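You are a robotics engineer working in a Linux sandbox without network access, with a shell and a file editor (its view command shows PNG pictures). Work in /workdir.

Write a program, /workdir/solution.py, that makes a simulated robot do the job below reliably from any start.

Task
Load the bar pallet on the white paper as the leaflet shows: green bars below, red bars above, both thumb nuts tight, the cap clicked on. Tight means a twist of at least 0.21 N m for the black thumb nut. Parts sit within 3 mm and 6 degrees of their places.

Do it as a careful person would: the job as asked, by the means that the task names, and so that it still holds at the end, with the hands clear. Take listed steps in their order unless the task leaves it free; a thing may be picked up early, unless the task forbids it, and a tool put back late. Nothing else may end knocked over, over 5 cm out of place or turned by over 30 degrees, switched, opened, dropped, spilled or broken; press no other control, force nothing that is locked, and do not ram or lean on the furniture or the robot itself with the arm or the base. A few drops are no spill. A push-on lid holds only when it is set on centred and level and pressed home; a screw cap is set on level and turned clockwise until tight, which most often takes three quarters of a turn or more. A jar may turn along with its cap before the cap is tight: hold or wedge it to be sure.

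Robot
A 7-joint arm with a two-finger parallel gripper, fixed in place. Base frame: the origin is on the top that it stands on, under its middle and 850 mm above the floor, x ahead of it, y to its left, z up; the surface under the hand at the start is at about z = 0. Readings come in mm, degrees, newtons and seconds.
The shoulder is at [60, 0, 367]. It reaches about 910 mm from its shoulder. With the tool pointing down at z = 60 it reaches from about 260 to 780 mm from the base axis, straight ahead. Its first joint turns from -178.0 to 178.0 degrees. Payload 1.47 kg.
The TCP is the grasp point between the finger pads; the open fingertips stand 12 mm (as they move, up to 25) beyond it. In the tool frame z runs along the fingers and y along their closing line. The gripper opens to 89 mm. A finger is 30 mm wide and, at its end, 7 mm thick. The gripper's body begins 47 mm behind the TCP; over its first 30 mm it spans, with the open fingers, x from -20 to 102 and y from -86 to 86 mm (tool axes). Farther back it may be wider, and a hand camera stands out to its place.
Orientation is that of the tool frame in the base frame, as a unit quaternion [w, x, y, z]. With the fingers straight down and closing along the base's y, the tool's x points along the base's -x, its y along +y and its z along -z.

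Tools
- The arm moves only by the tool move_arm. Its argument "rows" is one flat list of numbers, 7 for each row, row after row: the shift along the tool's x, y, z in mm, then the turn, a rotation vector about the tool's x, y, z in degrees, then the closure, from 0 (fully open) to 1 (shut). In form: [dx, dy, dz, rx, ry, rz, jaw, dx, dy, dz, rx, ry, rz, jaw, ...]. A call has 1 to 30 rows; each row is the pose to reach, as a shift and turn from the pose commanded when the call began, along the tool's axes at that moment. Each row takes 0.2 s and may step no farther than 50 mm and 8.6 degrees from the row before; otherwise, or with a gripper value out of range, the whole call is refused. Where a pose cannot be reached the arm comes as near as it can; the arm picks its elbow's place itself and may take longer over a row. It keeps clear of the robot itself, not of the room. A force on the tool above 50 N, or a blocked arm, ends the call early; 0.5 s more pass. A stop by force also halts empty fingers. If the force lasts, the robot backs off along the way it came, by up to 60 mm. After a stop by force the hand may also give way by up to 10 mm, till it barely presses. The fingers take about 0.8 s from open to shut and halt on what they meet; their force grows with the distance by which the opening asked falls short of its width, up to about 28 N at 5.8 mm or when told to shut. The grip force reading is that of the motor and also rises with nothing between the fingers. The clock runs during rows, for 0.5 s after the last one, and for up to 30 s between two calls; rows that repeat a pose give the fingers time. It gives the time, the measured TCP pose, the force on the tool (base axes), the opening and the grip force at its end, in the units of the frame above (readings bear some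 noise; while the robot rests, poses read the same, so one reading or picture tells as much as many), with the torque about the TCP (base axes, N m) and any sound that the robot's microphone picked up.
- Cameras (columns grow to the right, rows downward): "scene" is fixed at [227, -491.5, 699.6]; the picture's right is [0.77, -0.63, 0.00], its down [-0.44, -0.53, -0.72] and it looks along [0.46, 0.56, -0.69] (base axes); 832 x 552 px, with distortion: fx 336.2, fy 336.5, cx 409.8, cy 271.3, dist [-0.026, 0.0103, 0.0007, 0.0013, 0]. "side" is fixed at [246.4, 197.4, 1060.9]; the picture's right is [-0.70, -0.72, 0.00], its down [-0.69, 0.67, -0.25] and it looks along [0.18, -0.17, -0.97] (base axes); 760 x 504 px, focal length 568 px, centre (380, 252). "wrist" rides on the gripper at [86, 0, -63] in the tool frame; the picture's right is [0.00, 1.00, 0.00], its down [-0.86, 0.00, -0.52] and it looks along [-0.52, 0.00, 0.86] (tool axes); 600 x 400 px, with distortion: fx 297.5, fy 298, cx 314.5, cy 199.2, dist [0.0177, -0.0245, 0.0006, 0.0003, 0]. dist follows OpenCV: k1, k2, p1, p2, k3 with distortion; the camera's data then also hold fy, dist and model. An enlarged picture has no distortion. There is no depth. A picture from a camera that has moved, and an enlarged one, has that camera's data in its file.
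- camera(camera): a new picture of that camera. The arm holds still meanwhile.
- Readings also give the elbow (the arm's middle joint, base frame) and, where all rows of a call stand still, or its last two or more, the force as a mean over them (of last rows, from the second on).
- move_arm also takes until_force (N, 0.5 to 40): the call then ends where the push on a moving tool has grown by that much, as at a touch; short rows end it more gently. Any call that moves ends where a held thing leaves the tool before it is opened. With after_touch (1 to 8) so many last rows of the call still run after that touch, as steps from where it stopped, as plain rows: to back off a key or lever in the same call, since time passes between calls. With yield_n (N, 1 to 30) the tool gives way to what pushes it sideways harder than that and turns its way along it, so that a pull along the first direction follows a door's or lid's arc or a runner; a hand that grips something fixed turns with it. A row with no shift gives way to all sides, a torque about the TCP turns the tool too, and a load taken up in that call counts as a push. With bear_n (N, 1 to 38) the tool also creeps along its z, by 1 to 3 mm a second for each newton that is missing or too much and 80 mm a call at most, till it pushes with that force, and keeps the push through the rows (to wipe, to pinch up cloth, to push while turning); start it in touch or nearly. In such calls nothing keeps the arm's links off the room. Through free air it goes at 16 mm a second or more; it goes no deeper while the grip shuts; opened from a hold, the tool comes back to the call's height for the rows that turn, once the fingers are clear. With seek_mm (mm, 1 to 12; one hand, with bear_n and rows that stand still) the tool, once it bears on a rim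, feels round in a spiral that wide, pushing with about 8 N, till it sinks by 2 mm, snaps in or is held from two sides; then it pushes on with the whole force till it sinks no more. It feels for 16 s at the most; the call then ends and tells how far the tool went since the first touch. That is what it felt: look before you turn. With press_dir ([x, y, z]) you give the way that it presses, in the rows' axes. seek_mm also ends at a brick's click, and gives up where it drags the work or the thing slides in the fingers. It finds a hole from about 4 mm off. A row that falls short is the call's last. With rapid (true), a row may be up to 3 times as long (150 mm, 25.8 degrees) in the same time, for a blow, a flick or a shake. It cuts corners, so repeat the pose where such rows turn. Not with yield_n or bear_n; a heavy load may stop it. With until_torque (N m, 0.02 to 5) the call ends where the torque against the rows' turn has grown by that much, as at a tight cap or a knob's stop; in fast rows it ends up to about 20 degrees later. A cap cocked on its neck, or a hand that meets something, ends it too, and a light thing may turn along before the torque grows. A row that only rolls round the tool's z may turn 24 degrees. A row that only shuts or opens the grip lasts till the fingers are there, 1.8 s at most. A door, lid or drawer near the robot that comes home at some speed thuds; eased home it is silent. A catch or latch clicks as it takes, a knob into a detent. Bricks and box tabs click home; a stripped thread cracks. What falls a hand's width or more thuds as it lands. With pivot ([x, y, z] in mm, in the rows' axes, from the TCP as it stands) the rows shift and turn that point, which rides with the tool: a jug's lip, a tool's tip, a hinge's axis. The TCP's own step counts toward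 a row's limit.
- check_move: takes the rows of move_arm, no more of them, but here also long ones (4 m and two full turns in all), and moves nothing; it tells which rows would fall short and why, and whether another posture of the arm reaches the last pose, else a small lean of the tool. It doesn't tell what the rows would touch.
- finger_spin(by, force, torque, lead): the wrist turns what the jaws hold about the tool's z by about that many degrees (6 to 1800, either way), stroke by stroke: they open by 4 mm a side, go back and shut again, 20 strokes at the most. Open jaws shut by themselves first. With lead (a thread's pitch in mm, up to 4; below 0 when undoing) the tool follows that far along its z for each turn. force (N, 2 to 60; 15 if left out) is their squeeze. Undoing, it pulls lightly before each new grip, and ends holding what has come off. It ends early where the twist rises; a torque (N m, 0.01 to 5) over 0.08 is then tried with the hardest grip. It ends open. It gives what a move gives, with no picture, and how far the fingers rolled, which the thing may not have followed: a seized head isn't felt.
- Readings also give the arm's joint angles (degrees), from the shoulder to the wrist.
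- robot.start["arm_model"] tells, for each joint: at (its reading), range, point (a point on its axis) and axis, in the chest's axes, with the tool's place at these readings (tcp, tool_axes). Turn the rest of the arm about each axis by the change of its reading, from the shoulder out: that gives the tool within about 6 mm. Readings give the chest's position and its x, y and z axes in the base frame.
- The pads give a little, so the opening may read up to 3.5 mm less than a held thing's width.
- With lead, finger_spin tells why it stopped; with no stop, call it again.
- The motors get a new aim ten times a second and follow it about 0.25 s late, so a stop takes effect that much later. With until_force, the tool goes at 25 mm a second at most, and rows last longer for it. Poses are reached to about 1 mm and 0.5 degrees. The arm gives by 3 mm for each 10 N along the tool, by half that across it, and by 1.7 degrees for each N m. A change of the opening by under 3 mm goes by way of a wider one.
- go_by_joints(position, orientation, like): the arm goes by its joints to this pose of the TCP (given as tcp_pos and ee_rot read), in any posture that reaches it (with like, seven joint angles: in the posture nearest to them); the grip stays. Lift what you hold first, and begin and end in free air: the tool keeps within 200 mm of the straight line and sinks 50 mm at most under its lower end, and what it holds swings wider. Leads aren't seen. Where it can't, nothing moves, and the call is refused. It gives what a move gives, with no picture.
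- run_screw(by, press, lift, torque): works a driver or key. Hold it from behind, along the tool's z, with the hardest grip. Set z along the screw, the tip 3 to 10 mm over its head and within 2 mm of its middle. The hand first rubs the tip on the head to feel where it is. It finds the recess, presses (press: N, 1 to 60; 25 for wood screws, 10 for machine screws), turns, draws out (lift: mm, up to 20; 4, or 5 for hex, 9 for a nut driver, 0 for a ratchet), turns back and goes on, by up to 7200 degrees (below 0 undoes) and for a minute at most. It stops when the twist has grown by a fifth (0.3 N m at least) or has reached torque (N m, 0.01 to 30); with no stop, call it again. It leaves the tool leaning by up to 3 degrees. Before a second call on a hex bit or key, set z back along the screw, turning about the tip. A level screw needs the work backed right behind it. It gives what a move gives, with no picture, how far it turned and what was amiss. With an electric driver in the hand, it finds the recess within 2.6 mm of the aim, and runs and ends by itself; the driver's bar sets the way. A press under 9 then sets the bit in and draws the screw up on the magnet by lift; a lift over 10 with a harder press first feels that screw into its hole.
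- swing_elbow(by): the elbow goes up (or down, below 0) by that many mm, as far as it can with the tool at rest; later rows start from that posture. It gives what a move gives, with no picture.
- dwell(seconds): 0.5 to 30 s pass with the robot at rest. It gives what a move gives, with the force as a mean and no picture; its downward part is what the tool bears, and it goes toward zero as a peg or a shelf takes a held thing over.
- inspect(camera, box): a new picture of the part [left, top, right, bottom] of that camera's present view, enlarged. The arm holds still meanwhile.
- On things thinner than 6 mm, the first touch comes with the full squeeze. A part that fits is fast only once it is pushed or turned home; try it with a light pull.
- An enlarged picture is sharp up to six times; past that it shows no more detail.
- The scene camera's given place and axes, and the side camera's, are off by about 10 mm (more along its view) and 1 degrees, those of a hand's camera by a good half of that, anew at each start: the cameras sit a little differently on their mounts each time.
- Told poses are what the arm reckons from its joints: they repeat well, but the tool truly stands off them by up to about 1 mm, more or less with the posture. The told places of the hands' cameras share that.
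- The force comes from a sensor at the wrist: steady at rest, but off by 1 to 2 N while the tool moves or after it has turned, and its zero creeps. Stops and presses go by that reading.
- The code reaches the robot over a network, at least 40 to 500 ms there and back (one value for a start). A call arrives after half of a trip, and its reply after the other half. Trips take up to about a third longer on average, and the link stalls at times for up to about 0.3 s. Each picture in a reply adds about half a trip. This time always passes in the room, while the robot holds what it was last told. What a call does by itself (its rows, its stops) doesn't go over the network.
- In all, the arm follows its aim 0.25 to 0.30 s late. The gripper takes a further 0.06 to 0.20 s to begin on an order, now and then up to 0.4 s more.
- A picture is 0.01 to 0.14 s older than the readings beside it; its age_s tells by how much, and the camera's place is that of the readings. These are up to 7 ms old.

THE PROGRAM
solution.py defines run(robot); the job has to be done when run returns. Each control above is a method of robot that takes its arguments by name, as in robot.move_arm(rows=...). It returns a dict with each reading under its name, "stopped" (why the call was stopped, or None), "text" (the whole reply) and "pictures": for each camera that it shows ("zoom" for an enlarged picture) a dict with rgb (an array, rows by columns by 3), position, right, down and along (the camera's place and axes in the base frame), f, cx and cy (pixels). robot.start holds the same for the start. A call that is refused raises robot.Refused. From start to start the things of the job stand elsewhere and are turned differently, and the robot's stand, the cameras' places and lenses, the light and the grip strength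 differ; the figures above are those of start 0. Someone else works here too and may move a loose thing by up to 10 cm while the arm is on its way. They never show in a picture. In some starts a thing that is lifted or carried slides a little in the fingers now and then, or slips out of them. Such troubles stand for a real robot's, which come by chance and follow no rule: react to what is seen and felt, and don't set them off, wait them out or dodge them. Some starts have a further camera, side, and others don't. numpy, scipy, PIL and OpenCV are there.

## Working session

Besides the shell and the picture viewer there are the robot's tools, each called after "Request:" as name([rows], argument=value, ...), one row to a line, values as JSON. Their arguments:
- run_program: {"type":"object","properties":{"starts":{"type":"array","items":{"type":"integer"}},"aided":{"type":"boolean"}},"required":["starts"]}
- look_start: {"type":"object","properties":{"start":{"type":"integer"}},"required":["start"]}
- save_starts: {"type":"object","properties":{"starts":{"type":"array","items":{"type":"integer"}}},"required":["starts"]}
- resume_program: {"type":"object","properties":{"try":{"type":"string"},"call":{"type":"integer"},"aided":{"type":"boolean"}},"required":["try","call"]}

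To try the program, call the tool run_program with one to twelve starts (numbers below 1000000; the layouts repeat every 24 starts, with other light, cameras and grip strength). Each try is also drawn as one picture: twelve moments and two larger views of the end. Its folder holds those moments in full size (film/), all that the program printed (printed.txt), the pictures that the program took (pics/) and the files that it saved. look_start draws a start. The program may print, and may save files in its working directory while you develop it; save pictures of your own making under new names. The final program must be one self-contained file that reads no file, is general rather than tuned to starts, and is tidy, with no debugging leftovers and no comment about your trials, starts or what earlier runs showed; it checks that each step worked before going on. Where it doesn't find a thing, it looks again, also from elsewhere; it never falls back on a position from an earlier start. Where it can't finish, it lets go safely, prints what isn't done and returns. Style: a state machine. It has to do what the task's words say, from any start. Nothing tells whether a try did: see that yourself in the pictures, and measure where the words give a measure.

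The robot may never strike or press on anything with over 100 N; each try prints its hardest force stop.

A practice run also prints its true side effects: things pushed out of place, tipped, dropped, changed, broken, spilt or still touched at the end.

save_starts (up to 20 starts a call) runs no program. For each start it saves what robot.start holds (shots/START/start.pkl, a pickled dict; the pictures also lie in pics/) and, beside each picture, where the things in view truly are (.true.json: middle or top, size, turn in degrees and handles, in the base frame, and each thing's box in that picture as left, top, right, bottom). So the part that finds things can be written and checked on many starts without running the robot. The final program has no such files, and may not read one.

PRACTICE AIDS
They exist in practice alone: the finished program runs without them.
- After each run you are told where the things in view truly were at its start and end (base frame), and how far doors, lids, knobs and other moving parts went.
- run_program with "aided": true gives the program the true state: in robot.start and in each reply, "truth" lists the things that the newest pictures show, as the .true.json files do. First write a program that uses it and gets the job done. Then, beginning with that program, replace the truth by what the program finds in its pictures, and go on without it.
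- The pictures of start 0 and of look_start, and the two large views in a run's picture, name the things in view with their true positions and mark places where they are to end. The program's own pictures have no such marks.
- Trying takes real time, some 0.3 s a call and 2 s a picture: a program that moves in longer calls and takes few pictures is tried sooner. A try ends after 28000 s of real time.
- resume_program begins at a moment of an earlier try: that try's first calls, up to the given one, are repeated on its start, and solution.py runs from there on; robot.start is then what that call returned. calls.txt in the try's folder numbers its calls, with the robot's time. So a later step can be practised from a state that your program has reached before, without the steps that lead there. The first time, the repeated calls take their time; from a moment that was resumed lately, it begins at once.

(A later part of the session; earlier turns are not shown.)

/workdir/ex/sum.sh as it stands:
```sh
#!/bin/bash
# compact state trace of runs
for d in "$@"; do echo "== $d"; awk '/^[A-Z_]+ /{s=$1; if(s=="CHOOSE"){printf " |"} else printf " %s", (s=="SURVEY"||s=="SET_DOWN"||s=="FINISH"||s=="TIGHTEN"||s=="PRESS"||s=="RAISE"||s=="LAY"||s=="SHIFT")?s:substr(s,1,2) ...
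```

Request:
run_program(starts=[68,69,70,71,72,73,74,75,76,77,78,79])

```text
start 68: the program ran to its end; ended at 1113 s after 504 calls; force stops 0; side effects: none; picture: runs/023_start68/film.png
truly, at the start (base frame, mm): green anodised bar middle [214.0, 260.0, 17.0], turned -89.0 degrees; green anodised bar middle [360.0, 374.0, 13.0], turned -8.0 degrees; green anodised bar middle [511.0, 60.0, 13.0], turned -98.0 degrees; green anodised bar middle [313.0, -41.0, 13.0], turned -56.0 degrees; green anodised bar middle [214.0, 60.0, 17.0], turned -89.0 degrees; red anodised bar middle [181.0, -32.0, 13.0], turned -75.0 degrees; red anodised bar middle [346.0, 210.0, 17.0], turned -89.0 degrees; red anodised bar middle [512.0, 164.0, 13.0], turned -80.0 degrees; red anodised bar middle [346.0, 110.0, 17.0], turned -88.0 degrees; red anodised bar middle [346.0, 60.0, 17.0], turned -91.0 degrees; yellow divider middle [513.0, 615.0, 22.0], turned -90.0 degrees; white strap middle [513.0, 365.0, 20.0], turned -90.0 degrees; black thumb nut middle [385.0, 520.0, 8.0], turned 96.0 degrees; black thumb nut middle [417.0, 409.0, 13.0], turned -23.0 degrees; blue cap middle [434.0, 268.0, 17.0], turned -179.0 degrees; bar pallet middle [218.0, 452.0, 46.0], turned -90.0 degrees
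truly, at the end (base frame, mm): green anodised bar middle [218.0, 500.0, 25.0], turned 91.0 degrees; green anodised bar middle [219.0, 418.0, 25.0], turned 90.0 degrees; green anodised bar middle [218.0, 459.0, 25.0], turned -91.0 degrees; green anodised bar middle [219.0, 376.0, 25.0], turned -89.0 degrees; green anodised bar middle [218.0, 540.0, 25.0], turned -90.0 degrees; red anodised bar middle [218.0, 500.0, 58.0], turned 91.0 degrees; red anodised bar middle [219.0, 418.0, 58.0], turned 92.0 degrees; red anodised bar middle [219.0, 376.0, 58.0], turned -91.0 degrees; red anodised bar middle [218.0, 458.0, 58.0], turned -89.0 degrees; red anodised bar middle [218.0, 541.0, 58.0], turned -90.0 degrees; yellow divider middle [219.0, 459.0, 43.0], turned -90.0 degrees; white strap middle [219.0, 459.0, 74.0], turned -90.0 degrees; black thumb nut middle [205.0, 377.0, 86.0], turned -83.0 degrees; black thumb nut middle [204.0, 541.0, 86.0], turned 87.0 degrees; blue cap middle [205.0, 459.0, 88.0], turned -34.0 degrees; bar pallet middle [219.0, 459.0, 46.0], turned -90.0 degrees
Done: the pallet is loaded, both nuts are tight and the cap has clicked on.

start 69: the program ran to its end; ended at 923 s after 482 calls; force stops 0; side effects: none; picture: runs/023_start69/film.png
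truly, at the start (base frame, mm): green anodised bar middle [321.0, -18.0, 17.0], turned -44.0 degrees; green anodised bar middle [356.0, -54.0, 17.0], turned -46.0 degrees; green anodised bar middle [392.0, -89.0, 17.0], turned -45.0 degrees; green anodised bar middle [427.0, -124.0, 17.0], turned -47.0 degrees; green anodised bar middle [343.0, -237.0, 13.0], turned 65.0 degrees; red anodised bar middle [416.0, 74.0, 16.0], turned -45.0 degrees; red anodised bar middle [609.0, 116.0, 13.0], turned 63.0 degrees; red anodised bar middle [485.0, 4.0, 17.0], turned -45.0 degrees; red anodised bar middle [520.0, -31.0, 17.0], turned -43.0 degrees; red anodised bar middle [586.0, -176.0, 13.0], turned 125.0 degrees; yellow divider middle [298.0, 448.0, 22.0], turned -45.0 degrees; white strap middle [475.0, 272.0, 20.0], turned -45.0 degrees; black thumb nut middle [225.0, 309.0, 8.0], turned 157.0 degrees; black thumb nut middle [354.0, 254.0, 13.0], turned 177.0 degrees; blue cap middle [354.0, 573.0, 9.0], turned 129.0 degrees; bar pallet middle [318.0, 89.0, 53.0], turned -36.0 degrees
truly, at the end (base frame, mm): green anodised bar middle [411.0, -114.0, 17.0], turned -153.0 degrees; green anodised bar middle [340.0, 141.0, 25.0], turned -25.0 degrees; green anodised bar middle [266.0, 175.0, 25.0], turned -24.0 degrees; green anodised bar middle [303.0, 158.0, 25.0], turned 154.0 degrees; green anodised bar middle [228.0, 192.0, 25.0], turned 154.0 degrees; red anodised bar middle [417.0, 74.0, 17.0], turned -45.0 degrees; red anodised bar middle [609.0, 116.0, 13.0], turned 63.0 degrees; red anodised bar middle [485.0, 4.0, 17.0], turned -45.0 degrees; red anodised bar middle [521.0, -31.0, 17.0], turned -43.0 degrees; red anodised bar middle [586.0, -176.0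, 13.0], turned 125.0 degrees; yellow divider middle [298.0, 448.0, 22.0], turned -45.0 degrees; white strap middle [475.0, 272.0, 20.0], turned -45.0 degrees; black thumb nut middle [225.0, 309.0, 8.0], turned 157.0 degrees; black thumb nut middle [354.0, 254.0, 13.0], turned 177.0 degrees; bar tray middle [439.0, -43.0, 5.0], turned -45.0 degrees; sheet of paper middle [202.0, 116.0, 0.0], its own corners [[28.0, 150.0, 0.0], [213.0, -60.0, 0.0], [374.0, 84.0, 0.0], [190.0, 292.0, 0.0]], 100% lying open
Not done. Still to put on: 1 x green, 1 x divider, 5 x red, 1 x strap, 2 x nut, 1 x cap

start 70: the program ran to its end; ended at 970 s after 497 calls; force stops 0; side effects: none; picture: runs/023_start70/film.png
truly, at the start (base frame, mm): green anodised bar middle [260.0, -214.0, 17.0], turned -179.0 degrees; green anodised bar middle [350.0, -373.0, 13.0], turned 117.0 degrees; green anodised bar middle [160.0, -214.0, 17.0], turned 180.0 degrees; green anodised bar middle [110.0, -214.0, 17.0], turned 178.0 degrees; green anodised bar middle [171.0, -507.0, 13.0], turned -37.0 degrees; red anodised bar middle [260.0, -346.0, 17.0], turned 179.0 degrees; red anodised bar middle [210.0, -346.0, 17.0], turned -179.0 degrees; red anodised bar middle [-43.0, -189.0, 13.0], turned 103.0 degrees; red anodised bar middle [-19.0, -323.0, 13.0], turned 40.0 degrees; red anodised bar middle [60.0, -346.0, 17.0], turned 179.0 degrees; yellow divider middle [624.0, -520.0, 22.0], turned -179.0 degrees; white strap middle [374.0, -527.0, 20.0], turned -179.0 degrees; black thumb nut middle [472.0, -357.0, 8.0], turned -129.0 degrees; black thumb nut middle [699.0, -286.0, 8.0], turned 179.0 degrees; blue cap middle [613.0, -385.0, 9.0], turned -3.0 degrees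; bar pallet middle [452.0, -218.0, 46.0], turned 180.0 degrees
truly, at the end (base frame, mm): green anodised bar middle [491.0, -214.0, 25.0], turned 2.0 degrees; green anodised bar middle [409.0, -216.0, 25.0], turned 1.0 degrees; green anodised bar middle [367.0, -217.0, 25.0], turned -179.0 degrees; green anodised bar middle [532.0, -213.0, 25.0], turned -179.0 degrees; green anodised bar middle [450.0, -215.0, 25.0], turned -180.0 degrees; red anodised bar middle [409.0, -217.0, 58.0], turned 3.0 degrees; red anodised bar middle [368.0, -217.0, 58.0], turned -178.0 degrees; red anodised bar middle [531.0, -213.0, 58.0], turned -179.0 degrees; red anodised bar middle [490.0, -215.0, 58.0], turned 3.0 degrees; red anodised bar middle [450.0, -215.0, 58.0], turned 180.0 degrees; yellow divider middle [450.0, -216.0, 43.0], turned -179.0 degrees; white strap middle [450.0, -215.0, 74.0], turned -179.0 degrees; black thumb nut middle [367.0, -203.0, 86.0], turned 92.0 degrees; black thumb nut middle [531.0, -199.0, 86.0], turned -60.0 degrees; blue cap middle [449.0, -201.0, 88.0], turned -23.0 degrees; bar pallet middle [450.0, -215.0, 46.0], turned -179.0 degrees
Done: the pallet is loaded, both nuts are tight and the cap has clicked on.

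start 71: the program ran to its end; ended at 1377 s after 634 calls; force stops 0; side effects: none; picture: runs/023_start71/film.png
truly, at the start (base frame, mm): green anodised bar middle [214.0, 260.0, 17.0], turned -89.0 degrees; green anodised bar middle [214.0, 210.0, 17.0], turned -91.0 degrees; green anodised bar middle [214.0, 160.0, 17.0], turned -90.0 degrees; green anodised bar middle [214.0, 110.0, 17.0], turned -92.0 degrees; green anodised bar middle [209.0, -27.0, 13.0], turned -104.0 degrees; red anodised bar middle [365.0, 454.0, 13.0], turned -13.0 degrees; red anodised bar middle [346.0, 210.0, 17.0], turned -89.0 degrees; red anodised bar middle [421.0, -39.0, 13.0], turned 67.0 degrees; red anodised bar middle [357.0, 96.0, 17.0], turned 90.0 degrees; red anodised bar middle [484.0, 186.0, 13.0], turned 89.0 degrees; yellow divider middle [518.0, 619.0, 22.0], turned -88.0 degrees; white strap middle [525.0, 369.0, 20.0], turned -88.0 degrees; black thumb nut middle [458.0, 628.0, 16.0], turned -173.0 degrees; black thumb nut middle [361.0, 352.0, 8.0], turned 162.0 degrees; blue cap middle [278.0, 724.0, 9.0], turned 30.0 degrees; bar tray middle [280.0, 160.0, 5.0], turned -90.0 degrees
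truly, at the end (base frame, mm): green anodised bar middle [219.0, 461.0, 25.0], turned -94.0 degrees; green anodised bar middle [222.0, 501.0, 25.0], turned 87.0 degrees; green anodised bar middle [217.0, 420.0, 25.0], turned 86.0 degrees; green anodised bar middle [214.0, 378.0, 25.0], turned -94.0 degrees; green anodised bar middle [225.0, 542.0, 25.0], turned -94.0 degrees; red anodised bar middle [219.0, 460.0, 58.0], turned -94.0 degrees; red anodised bar middle [216.0, 419.0, 58.0], turned 88.0 degrees; red anodised bar middle [225.0, 542.0, 58.0], turned -94.0 degrees; red anodised bar middle [223.0, 501.0, 58.0], turned 88.0 degrees; red anodised bar middle [213.0, 378.0, 58.0], turned -96.0 degrees; yellow divider middle [220.0, 460.0, 43.0], turned -94.0 degrees; white strap middle [219.0, 460.0, 74.0], turned -94.0 degrees; black thumb nut middle [211.0, 543.0, 86.0], turned -86.0 degrees; black thumb nut middle [199.0, 379.0, 86.0], turned -84.0 degrees; blue cap middle [205.0, 461.0, 88.0], turned -159.0 degrees; bar pallet middle [219.0, 460.0, 46.0], turned -94.0 degrees
Done: the pallet is loaded, both nuts are tight and the cap has clicked on.

start 72: the program ran to its end; ended at 1078 s after 440 calls; force stops 0; side effects: none; picture: runs/023_start72/film.png
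truly, at the start (base frame, mm): green anodised bar middle [335.0, 33.0, 17.0], turned -134.0 degrees; green anodised bar middle [300.0, -3.0, 17.0], turned -136.0 degrees; green anodised bar middle [264.0, -38.0, 17.0], turned -135.0 degrees; green anodised bar middle [229.0, -74.0, 17.0], turned -137.0 degrees; green anodised bar middle [189.0, -238.0, 13.0], turned 17.0 degrees; red anodised bar middle [429.0, -61.0, 17.0], turned -136.0 degrees; red anodised bar middle [393.0, -96.0, 17.0], turned -134.0 degrees; red anodised bar middle [482.0, -226.0, 13.0], turned -136.0 degrees; red anodised bar middle [395.0, -303.0, 13.0], turned 75.0 degrees; red anodised bar middle [287.0, -202.0, 17.0], turned -136.0 degrees; yellow divider middle [802.0, 71.0, 22.0], turned -135.0 degrees; white strap middle [625.0, -105.0, 20.0], turned -135.0 degrees; black thumb nut middle [581.0, 54.0, 8.0], turned 131.0 degrees; black thumb nut middle [663.0, 160.0, 8.0], turned -75.0 degrees; blue cap middle [502.0, -27.0, 9.0], turned -151.0 degrees; bar tray middle [311.0, -85.0, 5.0], turned -135.0 degrees
truly, at the end (base frame, mm): green anodised bar middle [446.0, 135.0, 25.0], turned 45.0 degrees; green anodised bar middle [474.0, 165.0, 25.0], turned -134.0 degrees; green anodised bar middle [531.0, 223.0, 25.0], turned -134.0 degrees; green anodised bar middle [417.0, 106.0, 25.0], turned -134.0 degrees; green anodised bar middle [502.0, 194.0, 25.0], turned 47.0 degrees; red anodised bar middle [445.0, 134.0, 58.0], turned 47.0 degrees; red anodised bar middle [502.0, 194.0, 58.0], turned 48.0 degrees; red anodised bar middle [474.0, 164.0, 58.0], turned -136.0 degrees; red anodised bar middle [417.0, 105.0, 58.0], turned -135.0 degrees; red anodised bar middle [531.0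, 223.0, 58.0], turned -134.0 degrees; yellow divider middle [474.0, 164.0, 43.0], turned -134.0 degrees; white strap middle [474.0, 165.0, 74.0], turned -134.0 degrees; black thumb nut middle [521.0, 233.0, 86.0], turned 57.0 degrees; black thumb nut middle [407.0, 115.0, 86.0], turned -31.0 degrees; blue cap middle [464.0, 174.0, 88.0], turned -135.0 degrees; bar pallet middle [474.0, 164.0, 46.0], turned -134.0 degrees
Done: the pallet is loaded, both nuts are tight and the cap has clicked on.

start 73: the program ran to its end; ended at 1433 s after 775 calls; force stops 0; side effects: none; picture: runs/023_start73/film.png
truly, at the start (base frame, mm): green anodised bar middle [354.0, -189.0, 17.0], turned 99.0 degrees; green anodised bar middle [214.0, -40.0, 17.0], turned -91.0 degrees; green anodised bar middle [214.0, -90.0, 17.0], turned -90.0 degrees; green anodised bar middle [214.0, -140.0, 17.0], turned -92.0 degrees; green anodised bar middle [214.0, -190.0, 17.0], turned -89.0 degrees; red anodised bar middle [370.0, 168.0, 13.0], turned 34.0 degrees; red anodised bar middle [346.0, -40.0, 17.0], turned -89.0 degrees; red anodised bar middle [562.0, -92.0, 13.0], turned 33.0 degrees; red anodised bar middle [505.0, -263.0, 13.0], turned -130.0 degrees; red anodised bar middle [219.0, -309.0, 13.0], turned 104.0 degrees; yellow divider middle [528.0, 352.0, 22.0], turned -91.0 degrees; white strap middle [525.0, 102.0, 20.0], turned -91.0 degrees; black thumb nut middle [457.0, 259.0, 16.0], turned -94.0 degrees; black thumb nut middle [345.0, 365.0, 8.0], turned -178.0 degrees; blue cap middle [456.0, 39.0, 17.0], turned 71.0 degrees; pallet leaflet middle [709.0, 193.0, 133.0], turned -87.0 degrees
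truly, at the end (base frame, mm): green anodised bar middle [252.0, 256.0, 25.0], turned 90.0 degrees; green anodised bar middle [248.0, 133.0, 25.0], turned -92.0 degrees; green anodised bar middle [253.0, 297.0, 25.0], turned -91.0 degrees; green anodised bar middle [250.0, 174.0, 25.0], turned 87.0 degrees; green anodised bar middle [250.0, 215.0, 25.0], turned -91.0 degrees; red anodised bar middle [250.0, 175.0, 58.0], turned 86.0 degrees; red anodised bar middle [248.0, 133.0, 58.0], turned -91.0 degrees; red anodised bar middle [253.0, 256.0, 58.0], turned 89.0 degrees; red anodised bar middle [253.0, 297.0, 58.0], turned -90.0 degrees; red anodised bar middle [250.0, 215.0, 58.0], turned -93.0 degrees; yellow divider middle [252.0, 215.0, 43.0], turned -91.0 degrees; white strap middle [251.0, 216.0, 74.0], turned -91.0 degrees; black thumb nut middle [235.0, 133.0, 86.0], turned 37.0 degrees; black thumb nut middle [239.0, 297.0, 86.0], turned -118.0 degrees; blue cap middle [237.0, 215.0, 88.0], turned -129.0 degrees; bar pallet middle [251.0, 215.0, 46.0], turned -92.0 degrees
Done: the pallet is loaded, both nuts are tight and the cap has clicked on.

start 74: the program ran to its end; ended at 991 s after 485 calls; force stops 0; side effects: none; picture: runs/023_start74/film.png
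truly, at the start (base frame, mm): green anodised bar middle [214.0, 160.0, 17.0], turned -89.0 degrees; green anodised bar middle [352.0, 243.0, 13.0], turned 101.0 degrees; green anodised bar middle [214.0, 60.0, 17.0], turned -90.0 degrees; green anodised bar middle [214.0, 10.0, 17.0], turned -92.0 degrees; green anodised bar middle [214.0, -40.0, 17.0], turned -89.0 degrees; red anodised bar middle [346.0, 537.0, 13.0], turned -180.0 degrees; red anodised bar middle [312.0, 130.0, 17.0], turned 15.0 degrees; red anodised bar middle [508.0, 37.0, 13.0], turned 2.0 degrees; red anodised bar middle [346.0, 10.0, 17.0], turned -88.0 degrees; red anodised bar middle [394.0, -130.0, 13.0], turned -69.0 degrees; yellow divider middle [521.0, 495.0, 22.0], turned -91.0 degrees; white strap middle [517.0, 245.0, 20.0], turned -91.0 degrees; black thumb nut middle [368.0, 353.0, 8.0], turned -34.0 degrees; black thumb nut middle [448.0, 74.0, 8.0], turned -60.0 degrees; blue cap middle [452.0, 497.0, 17.0], turned 20.0 degrees; pallet leaflet middle [708.0, 347.0, 133.0], turned -85.0 degrees
truly, at the end (base frame, mm): green anodised bar middle [215.0, 352.0, 25.0], turned -97.0 degrees; green anodised bar middle [211.0, 311.0, 25.0], turned 84.0 degrees; green anodised bar middle [223.0, 434.0, 25.0], turned -96.0 degrees; green anodised bar middle [219.0, 392.0, 25.0], turned 85.0 degrees; green anodised bar middle [207.0, 271.0, 25.0], turned -96.0 degrees; red anodised bar middle [214.0, 352.0, 58.0], turned -97.0 degrees; red anodised bar middle [220.0, 393.0, 58.0], turned 84.0 degrees; red anodised bar middle [211.0, 311.0, 58.0], turned 85.0 degrees; red anodised bar middle [223.0, 434.0, 58.0], turned -94.0 degrees; red anodised bar middle [207.0, 270.0,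 58.0], turned -96.0 degrees; yellow divider middle [215.0, 352.0, 43.0], turned -96.0 degrees; white strap middle [215.0, 352.0, 74.0], turned -96.0 degrees; black thumb nut middle [209.0, 435.0, 86.0], turned 107.0 degrees; black thumb nut middle [193.0, 272.0, 86.0], turned -97.0 degrees; blue cap middle [201.0, 353.0, 88.0], turned 37.0 degrees; bar pallet middle [215.0, 352.0, 46.0], turned -96.0 degrees
Done: the pallet is loaded, both nuts are tight and the cap has clicked on.

start 75: the program ran to its end; ended at 1290 s after 651 calls; force stops 0; side effects: none; picture: runs/023_start75/film.png
truly, at the start (base frame, mm): green anodised bar middle [214.0, 60.0, 17.0], turned -89.0 degrees; green anodised bar middle [214.0, 10.0, 17.0], turned -91.0 degrees; green anodised bar middle [214.0, -40.0, 17.0], turned -90.0 degrees; green anodised bar middle [223.0, -156.0, 17.0], turned -88.0 degrees; green anodised bar middle [272.0, -244.0, 13.0], turned -56.0 degrees; red anodised bar middle [429.0, -40.0, 13.0], turned 179.0 degrees; red anodised bar middle [347.0, 240.0, 13.0], turned 137.0 degrees; red anodised bar middle [346.0, -40.0, 17.0], turned -90.0 degrees; red anodised bar middle [346.0, -90.0, 17.0], turned -88.0 degrees; red anodised bar middle [346.0, -140.0, 17.0], turned -91.0 degrees; yellow divider middle [513.0, 415.0, 22.0], turned -90.0 degrees; white strap middle [513.0, 165.0, 20.0], turned -90.0 degrees; black thumb nut middle [436.0, 196.0, 16.0], turned 78.0 degrees; black thumb nut middle [251.0, 469.0, 8.0], turned -145.0 degrees; blue cap middle [404.0, 49.0, 16.0], turned -99.0 degrees; desk computer middle [323.0, -425.0, 224.0], turned -90.0 degrees
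truly, at the end (base frame, mm): green anodised bar middle [222.0, 336.0, 25.0], turned -92.0 degrees; green anodised bar middle [216.0, 171.0, 25.0], turned -91.0 degrees; green anodised bar middle [218.0, 213.0, 25.0], turned 87.0 degrees; green anodised bar middle [218.0, 254.0, 25.0], turned -92.0 degrees; green anodised bar middle [221.0, 295.0, 25.0], turned 89.0 degrees; red anodised bar middle [216.0, 172.0, 58.0], turned -92.0 degrees; red anodised bar middle [218.0, 213.0, 58.0], turned 86.0 degrees; red anodised bar middle [222.0, 336.0, 58.0], turned -92.0 degrees; red anodised bar middle [219.0, 254.0, 58.0], turned -92.0 degrees; red anodised bar middle [221.0, 294.0, 58.0], turned 90.0 degrees; yellow divider middle [219.0, 254.0, 43.0], turned -92.0 degrees; white strap middle [219.0, 254.0, 74.0], turned -92.0 degrees; black thumb nut middle [208.0, 336.0, 86.0], turned -49.0 degrees; black thumb nut middle [202.0, 172.0, 86.0], turned 91.0 degrees; blue cap middle [205.0, 254.0, 88.0], turned -47.0 degrees; bar pallet middle [219.0, 254.0, 46.0], turned -92.0 degrees
truly, parts that move: feeder ram slides from 0 (shut) to 124 (open) mm: 0 at the start, 0 to 0 on the way, 0 at the end
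Done: the pallet is loaded, both nuts are tight and the cap has clicked on.

start 76: the program ran to its end; ended at 1073 s after 479 calls; force stops 0; side effects: none; picture: runs/023_start76/film.png
truly, at the start (base frame, mm): green anodised bar middle [214.0, 260.0, 17.0], turned -89.0 degrees; green anodised bar middle [262.0, 56.0, 17.0], turned -94.0 degrees; green anodised bar middle [214.0, 160.0, 17.0], turned -90.0 degrees; green anodised bar middle [462.0, 130.0, 13.0], turned -163.0 degrees; green anodised bar middle [338.0, 114.0, 17.0], turned -90.0 degrees; red anodised bar middle [346.0, 260.0, 17.0], turned -91.0 degrees; red anodised bar middle [537.0, 159.0, 13.0], turned 1.0 degrees; red anodised bar middle [341.0, 185.0, 17.0], turned -54.0 degrees; red anodised bar middle [221.0, -34.0, 13.0], turned -179.0 degrees; red anodised bar middle [440.0, -42.0, 13.0], turned 124.0 degrees; yellow divider middle [513.0, 615.0, 22.0], turned -90.0 degrees; white strap middle [513.0, 365.0, 20.0], turned -90.0 degrees; black thumb nut middle [374.0, 428.0, 8.0], turned -121.0 degrees; black thumb nut middle [403.0, 580.0, 8.0], turned -131.0 degrees; blue cap middle [347.0, 602.0, 9.0], turned -20.0 degrees; network lead middle [420.0, -174.0, 37.0]
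truly, at the end (base frame, mm): green anodised bar middle [217.0, 452.0, 25.0], turned -92.0 degrees; green anodised bar middle [218.0, 534.0, 25.0], turned -90.0 degrees; green anodised bar middle [217.0, 371.0, 25.0], turned -90.0 degrees; green anodised bar middle [217.0, 412.0, 25.0], turned 89.0 degrees; green anodised bar middle [218.0, 493.0, 25.0], turned 91.0 degrees; red anodised bar middle [218.0, 411.0, 58.0], turned 92.0 degrees; red anodised bar middle [218.0, 493.0, 58.0], turned 92.0 degrees; red anodised bar middle [217.0, 453.0, 58.0], turned -90.0 degrees; red anodised bar middle [219.0, 535.0, 57.0], turned -90.0 degrees; red anodised bar middle [217.0, 370.0, 58.0], turned -90.0 degrees; yellow divider middle [218.0, 452.0, 43.0], turned -90.0 degrees; white strap middle [218.0, 453.0, 74.0], turned -90.0 degrees; black thumb nut middle [203.0, 370.0, 86.0], turned -152.0 degrees; black thumb nut middle [204.0, 534.0, 86.0], turned 74.0 degrees; blue cap middle [204.0, 452.0, 88.0], turned -27.0 degrees; bar pallet middle [218.0, 452.0, 46.0], turned -90.0 degrees
Done: the pallet is loaded, both nuts are tight and the cap has clicked on.

start 77: the program ran to its end; ended at 1157 s after 563 calls; force stops 0; side effects: none; picture: runs/023_start77/film.png
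truly, at the start (base frame, mm): green anodised bar middle [326.0, 32.0, 17.0], turned -136.0 degrees; green anodised bar middle [290.0, -2.0, 17.0], turned -138.0 degrees; green anodised bar middle [112.0, -179.0, 13.0], turned 69.0 degrees; green anodised bar middle [217.0, -70.0, 17.0], turned -139.0 degrees; green anodised bar middle [181.0, -105.0, 17.0], turned -136.0 degrees; red anodised bar middle [417.0, -64.0, 17.0], turned -138.0 degrees; red anodised bar middle [355.0, -319.0, 13.0], turned 152.0 degrees; red anodised bar middle [326.0, -149.0, 17.0], turned 80.0 degrees; red anodised bar middle [262.0, -197.0, 17.0], turned 33.0 degrees; red anodised bar middle [553.0, -301.0, 13.0], turned -129.0 degrees; yellow divider middle [797.0, 69.0, 22.0], turned -134.0 degrees; white strap middle [622.0, -109.0, 20.0], turned -134.0 degrees; black thumb nut middle [536.0, 85.0, 8.0], turned -44.0 degrees; black thumb nut middle [605.0, 51.0, 8.0], turned -41.0 degrees; blue cap middle [463.0, -270.0, 9.0], turned 34.0 degrees; bar pallet middle [474.0, 166.0, 46.0], turned -135.0 degrees
truly, at the end (base frame, mm): green anodised bar middle [448.0, 146.0, 25.0], turned 40.0 degrees; green anodised bar middle [510.0, 199.0, 25.0], turned 41.0 degrees; green anodised bar middle [479.0, 172.0, 25.0], turned -140.0 degrees; green anodised bar middle [541.0, 226.0, 25.0], turned -140.0 degrees; green anodised bar middle [416.0, 119.0, 25.0], turned -139.0 degrees; red anodised bar middle [417.0, 119.0, 58.0], turned -139.0 degrees; red anodised bar middle [447.0, 146.0, 58.0], turned 41.0 degrees; red anodised bar middle [510.0, 199.0, 58.0], turned 42.0 degrees; red anodised bar middle [541.0, 226.0, 58.0], turned -140.0 degrees; red anodised bar middle [478.0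, 173.0, 58.0], turned -139.0 degrees; yellow divider middle [479.0, 173.0, 43.0], turned -140.0 degrees; white strap middle [478.0, 172.0, 74.0], turned -139.0 degrees; black thumb nut middle [532.0, 236.0, 86.0], turned 85.0 degrees; black thumb nut middle [407.0, 130.0, 86.0], turned 0.0 degrees; blue cap middle [469.0, 183.0, 88.0], turned -135.0 degrees; bar pallet middle [478.0, 172.0, 46.0], turned -140.0 degrees
Done: the pallet is loaded, both nuts are tight and the cap has clicked on.

start 78: the program ran to its end; ended at 612 s after 348 calls; force stops 0; side effects: none; picture: runs/023_start78/film.png
truly, at the start (base frame, mm): green anodised bar middle [325.0, -23.0, 17.0], turned -51.0 degrees; green anodised bar middle [431.0, -306.0, 13.0], turned -67.0 degrees; green anodised bar middle [392.0, -89.0, 17.0], turned -45.0 degrees; green anodised bar middle [427.0, -124.0, 17.0], turned -47.0 degrees; green anodised bar middle [588.0, -166.0, 13.0], turned -146.0 degrees; red anodised bar middle [597.0, 96.0, 13.0], turned 75.0 degrees; red anodised bar middle [450.0, 39.0, 17.0], turned -45.0 degrees; red anodised bar middle [485.0, 4.0, 17.0], turned -45.0 degrees; red anodised bar middle [716.0, -8.0, 13.0], turned -42.0 degrees; red anodised bar middle [556.0, -66.0, 17.0], turned -46.0 degrees; yellow divider middle [301.0, 441.0, 22.0], turned -47.0 degrees; white strap middle [472.0, 259.0, 20.0], turned -47.0 degrees; black thumb nut middle [334.0, 181.0, 9.0], turned -74.0 degrees; black thumb nut middle [275.0, 253.0, 8.0], turned -24.0 degrees; blue cap middle [174.0, 370.0, 9.0], turned -117.0 degrees; bar tray middle [438.0, -42.0, 5.0], turned -45.0 degrees
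truly, at the end (base frame, mm): green anodised bar middle [277.0, -195.0, 13.0], turned -177.0 degrees; green anodised bar middle [431.0, -306.0, 13.0], turned -67.0 degrees; green anodised bar middle [375.0, -230.0, 13.0], turned 54.0 degrees; green anodised bar middle [668.0, 31.0, 13.0], turned 138.0 degrees; green anodised bar middle [588.0, -166.0, 13.0], turned -146.0 degrees; red anodised bar middle [597.0, 96.0, 13.0], turned 75.0 degrees; red anodised bar middle [450.0, 39.0, 17.0], turned -45.0 degrees; red anodised bar middle [485.0, 4.0, 17.0], turned -45.0 degrees; red anodised bar middle [716.0, -8.0, 13.0], turned -42.0 degrees; red anodised bar middle [556.0, -66.0, 17.0], turned -46.0 degrees; yellow divider middle [301.0, 441.0, 22.0], turned -47.0 degrees; white strap middle [472.0, 259.0, 20.0], turned -47.0 degrees; black thumb nut middle [337.0, -276.0, 8.0], turned -159.0 degrees; blue cap middle [174.0, 370.0, 9.0], turned -117.0 degrees; bar tray middle [438.0, -42.0, 5.0], turned -45.0 degrees; power lead middle [592.0, -399.0, -14.0]
Not done. Still to put on: 5 x green, 1 x divider, 5 x red, 1 x strap, 2 x nut, 1 x cap

start 79: the program ran to its end; ended at 601 s after 340 calls; force stops 0; side effects: none; picture: runs/023_start79/film.png
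truly, at the start (base frame, mm): green anodised bar middle [214.0, 160.0, 17.0], turned -89.0 degrees; green anodised bar middle [214.0, 110.0, 17.0], turned -91.0 degrees; green anodised bar middle [176.0, -130.0, 13.0], turned 89.0 degrees; green anodised bar middle [214.0, 10.0, 17.0], turned -92.0 degrees; green anodised bar middle [204.0, -47.0, 17.0], turned -95.0 degrees; red anodised bar middle [364.0, 113.0, 17.0], turned 27.0 degrees; red anodised bar middle [590.0, 39.0, 13.0], turned 63.0 degrees; red anodised bar middle [368.0, 286.0, 13.0], turned -151.0 degrees; red anodised bar middle [389.0, -8.0, 17.0], turned -6.0 degrees; red anodised bar middle [493.0, -94.0, 13.0], turned 88.0 degrees; yellow divider middle [517.0, 514.0, 22.0], turned -90.0 degrees; white strap middle [517.0, 264.0, 20.0], turned -90.0 degrees; black thumb nut middle [360.0, 382.0, 8.0], turned -112.0 degrees; black thumb nut middle [430.0, 396.0, 16.0], turned -176.0 degrees; blue cap middle [452.0, 190.0, 17.0], turned -3.0 degrees; bar pallet middle [218.0, 352.0, 46.0], turned -90.0 degrees
truly, at the end (base frame, mm): green anodised bar middle [219.0, 357.0, 25.0], turned -91.0 degrees; green anodised bar middle [219.0, 401.0, 29.0], turned 78.0 degrees; green anodised bar middle [217.0, 316.0, 25.0], turned 90.0 degrees; green anodised bar middle [217.0, 275.0, 25.0], turned -91.0 degrees; green anodised bar middle [219.0, 399.0, 54.0], turned 89.0 degrees; red anodised bar middle [364.0, 113.0, 17.0], turned 27.0 degrees; red anodised bar middle [590.0, 39.0, 13.0], turned 63.0 degrees; red anodised bar middle [368.0, 286.0, 13.0], turned -151.0 degrees; red anodised bar middle [389.0, -8.0, 17.0], turned -6.0 degrees; red anodised bar middle [493.0, -94.0, 13.0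], turned 88.0 degrees; yellow divider middle [517.0, 514.0, 22.0], turned -90.0 degrees; white strap middle [517.0, 264.0, 20.0], turned -90.0 degrees; black thumb nut middle [360.0, 382.0, 8.0], turned -112.0 degrees; black thumb nut middle [430.0, 396.0, 16.0], turned -176.0 degrees; blue cap middle [452.0, 190.0, 17.0], turned -3.0 degrees; bar pallet middle [218.0, 357.0, 46.0], turned -91.0 degrees
Not done. Still to put on: 2 x green, 1 x divider, 5 x red, 1 x strap, 2 x nut, 1 x cap
```

```bash
cd /workdir; ls runs | tail -20; ex/sum.sh runs/023_start69 runs/023_start78 runs/023_start79
```

```text
022_start60
022_start61
022_start62
022_start63
022_start64
022_start65
022_start66
022_start67
023_start68
023_start69
023_start70
023_start71
023_start72
023_start73
023_start74
023_start75
023_start76
023_start77
023_start78
023_start79
== runs/023_start69
 SURVEY | RAISE LAY SURVEY |g .(-0.7) |g .(-0.9) |g .(-1.1) |g .(None) SURVEY |g AP PI AL SET_DOWN |g AP PI AL SET_DOWN |g AP PI AL SET_DOWN |g AP PI AL SET_DOWN |g AP PI AL SET_DOWN |g AP PI AL SET_DOWN |g AP PI AL SET_DOWN |g AP PI AL SURVEY |g AP PI AL SET_DOWN |g AP PI AL SET_DOWN |g AP PI SURVEY |g AP PI AL SET_DOWN |g AP PI AL SET_DOWN FINISH
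== runs/023_start78
 SURVEY |n AP PI SET_DOWN | RAISE LAY SURVEY |g AP PI AL IN AL AL IN AL IN AL SET_DOWN |g AP PI AL IN AL AL SET_DOWN |g AP PI AL IN AL AL SET_DOWN |g AP PI AL IN AL AL SET_DOWN |g AP PI FINISH SET_DOWN
== runs/023_start79
 SURVEY |g .(0.2) |g .(-0.6) |g AP PI AL SET_DOWN |g AP PI AL AL SURVEY |g AP |g AP PI AL SET_DOWN |g AP PI AL IN~~ AL IN~~ SURVEY |g AP PI SURVEY |g AP PI SURVEY |g AP PI AL SET_DOWN |g ~(None) FINISH
```

```bash
cd /workdir; wc -l src/*
```

```text
    18 src/00_head.py
    90 src/10_geometry.py
   166 src/20_parts.py
   238 src/30_vision.py
   302 src/40_detect.py
   242 src/50_arm.py
   403 src/60_plan.py
   652 src/70_job.py
  2111 total
```

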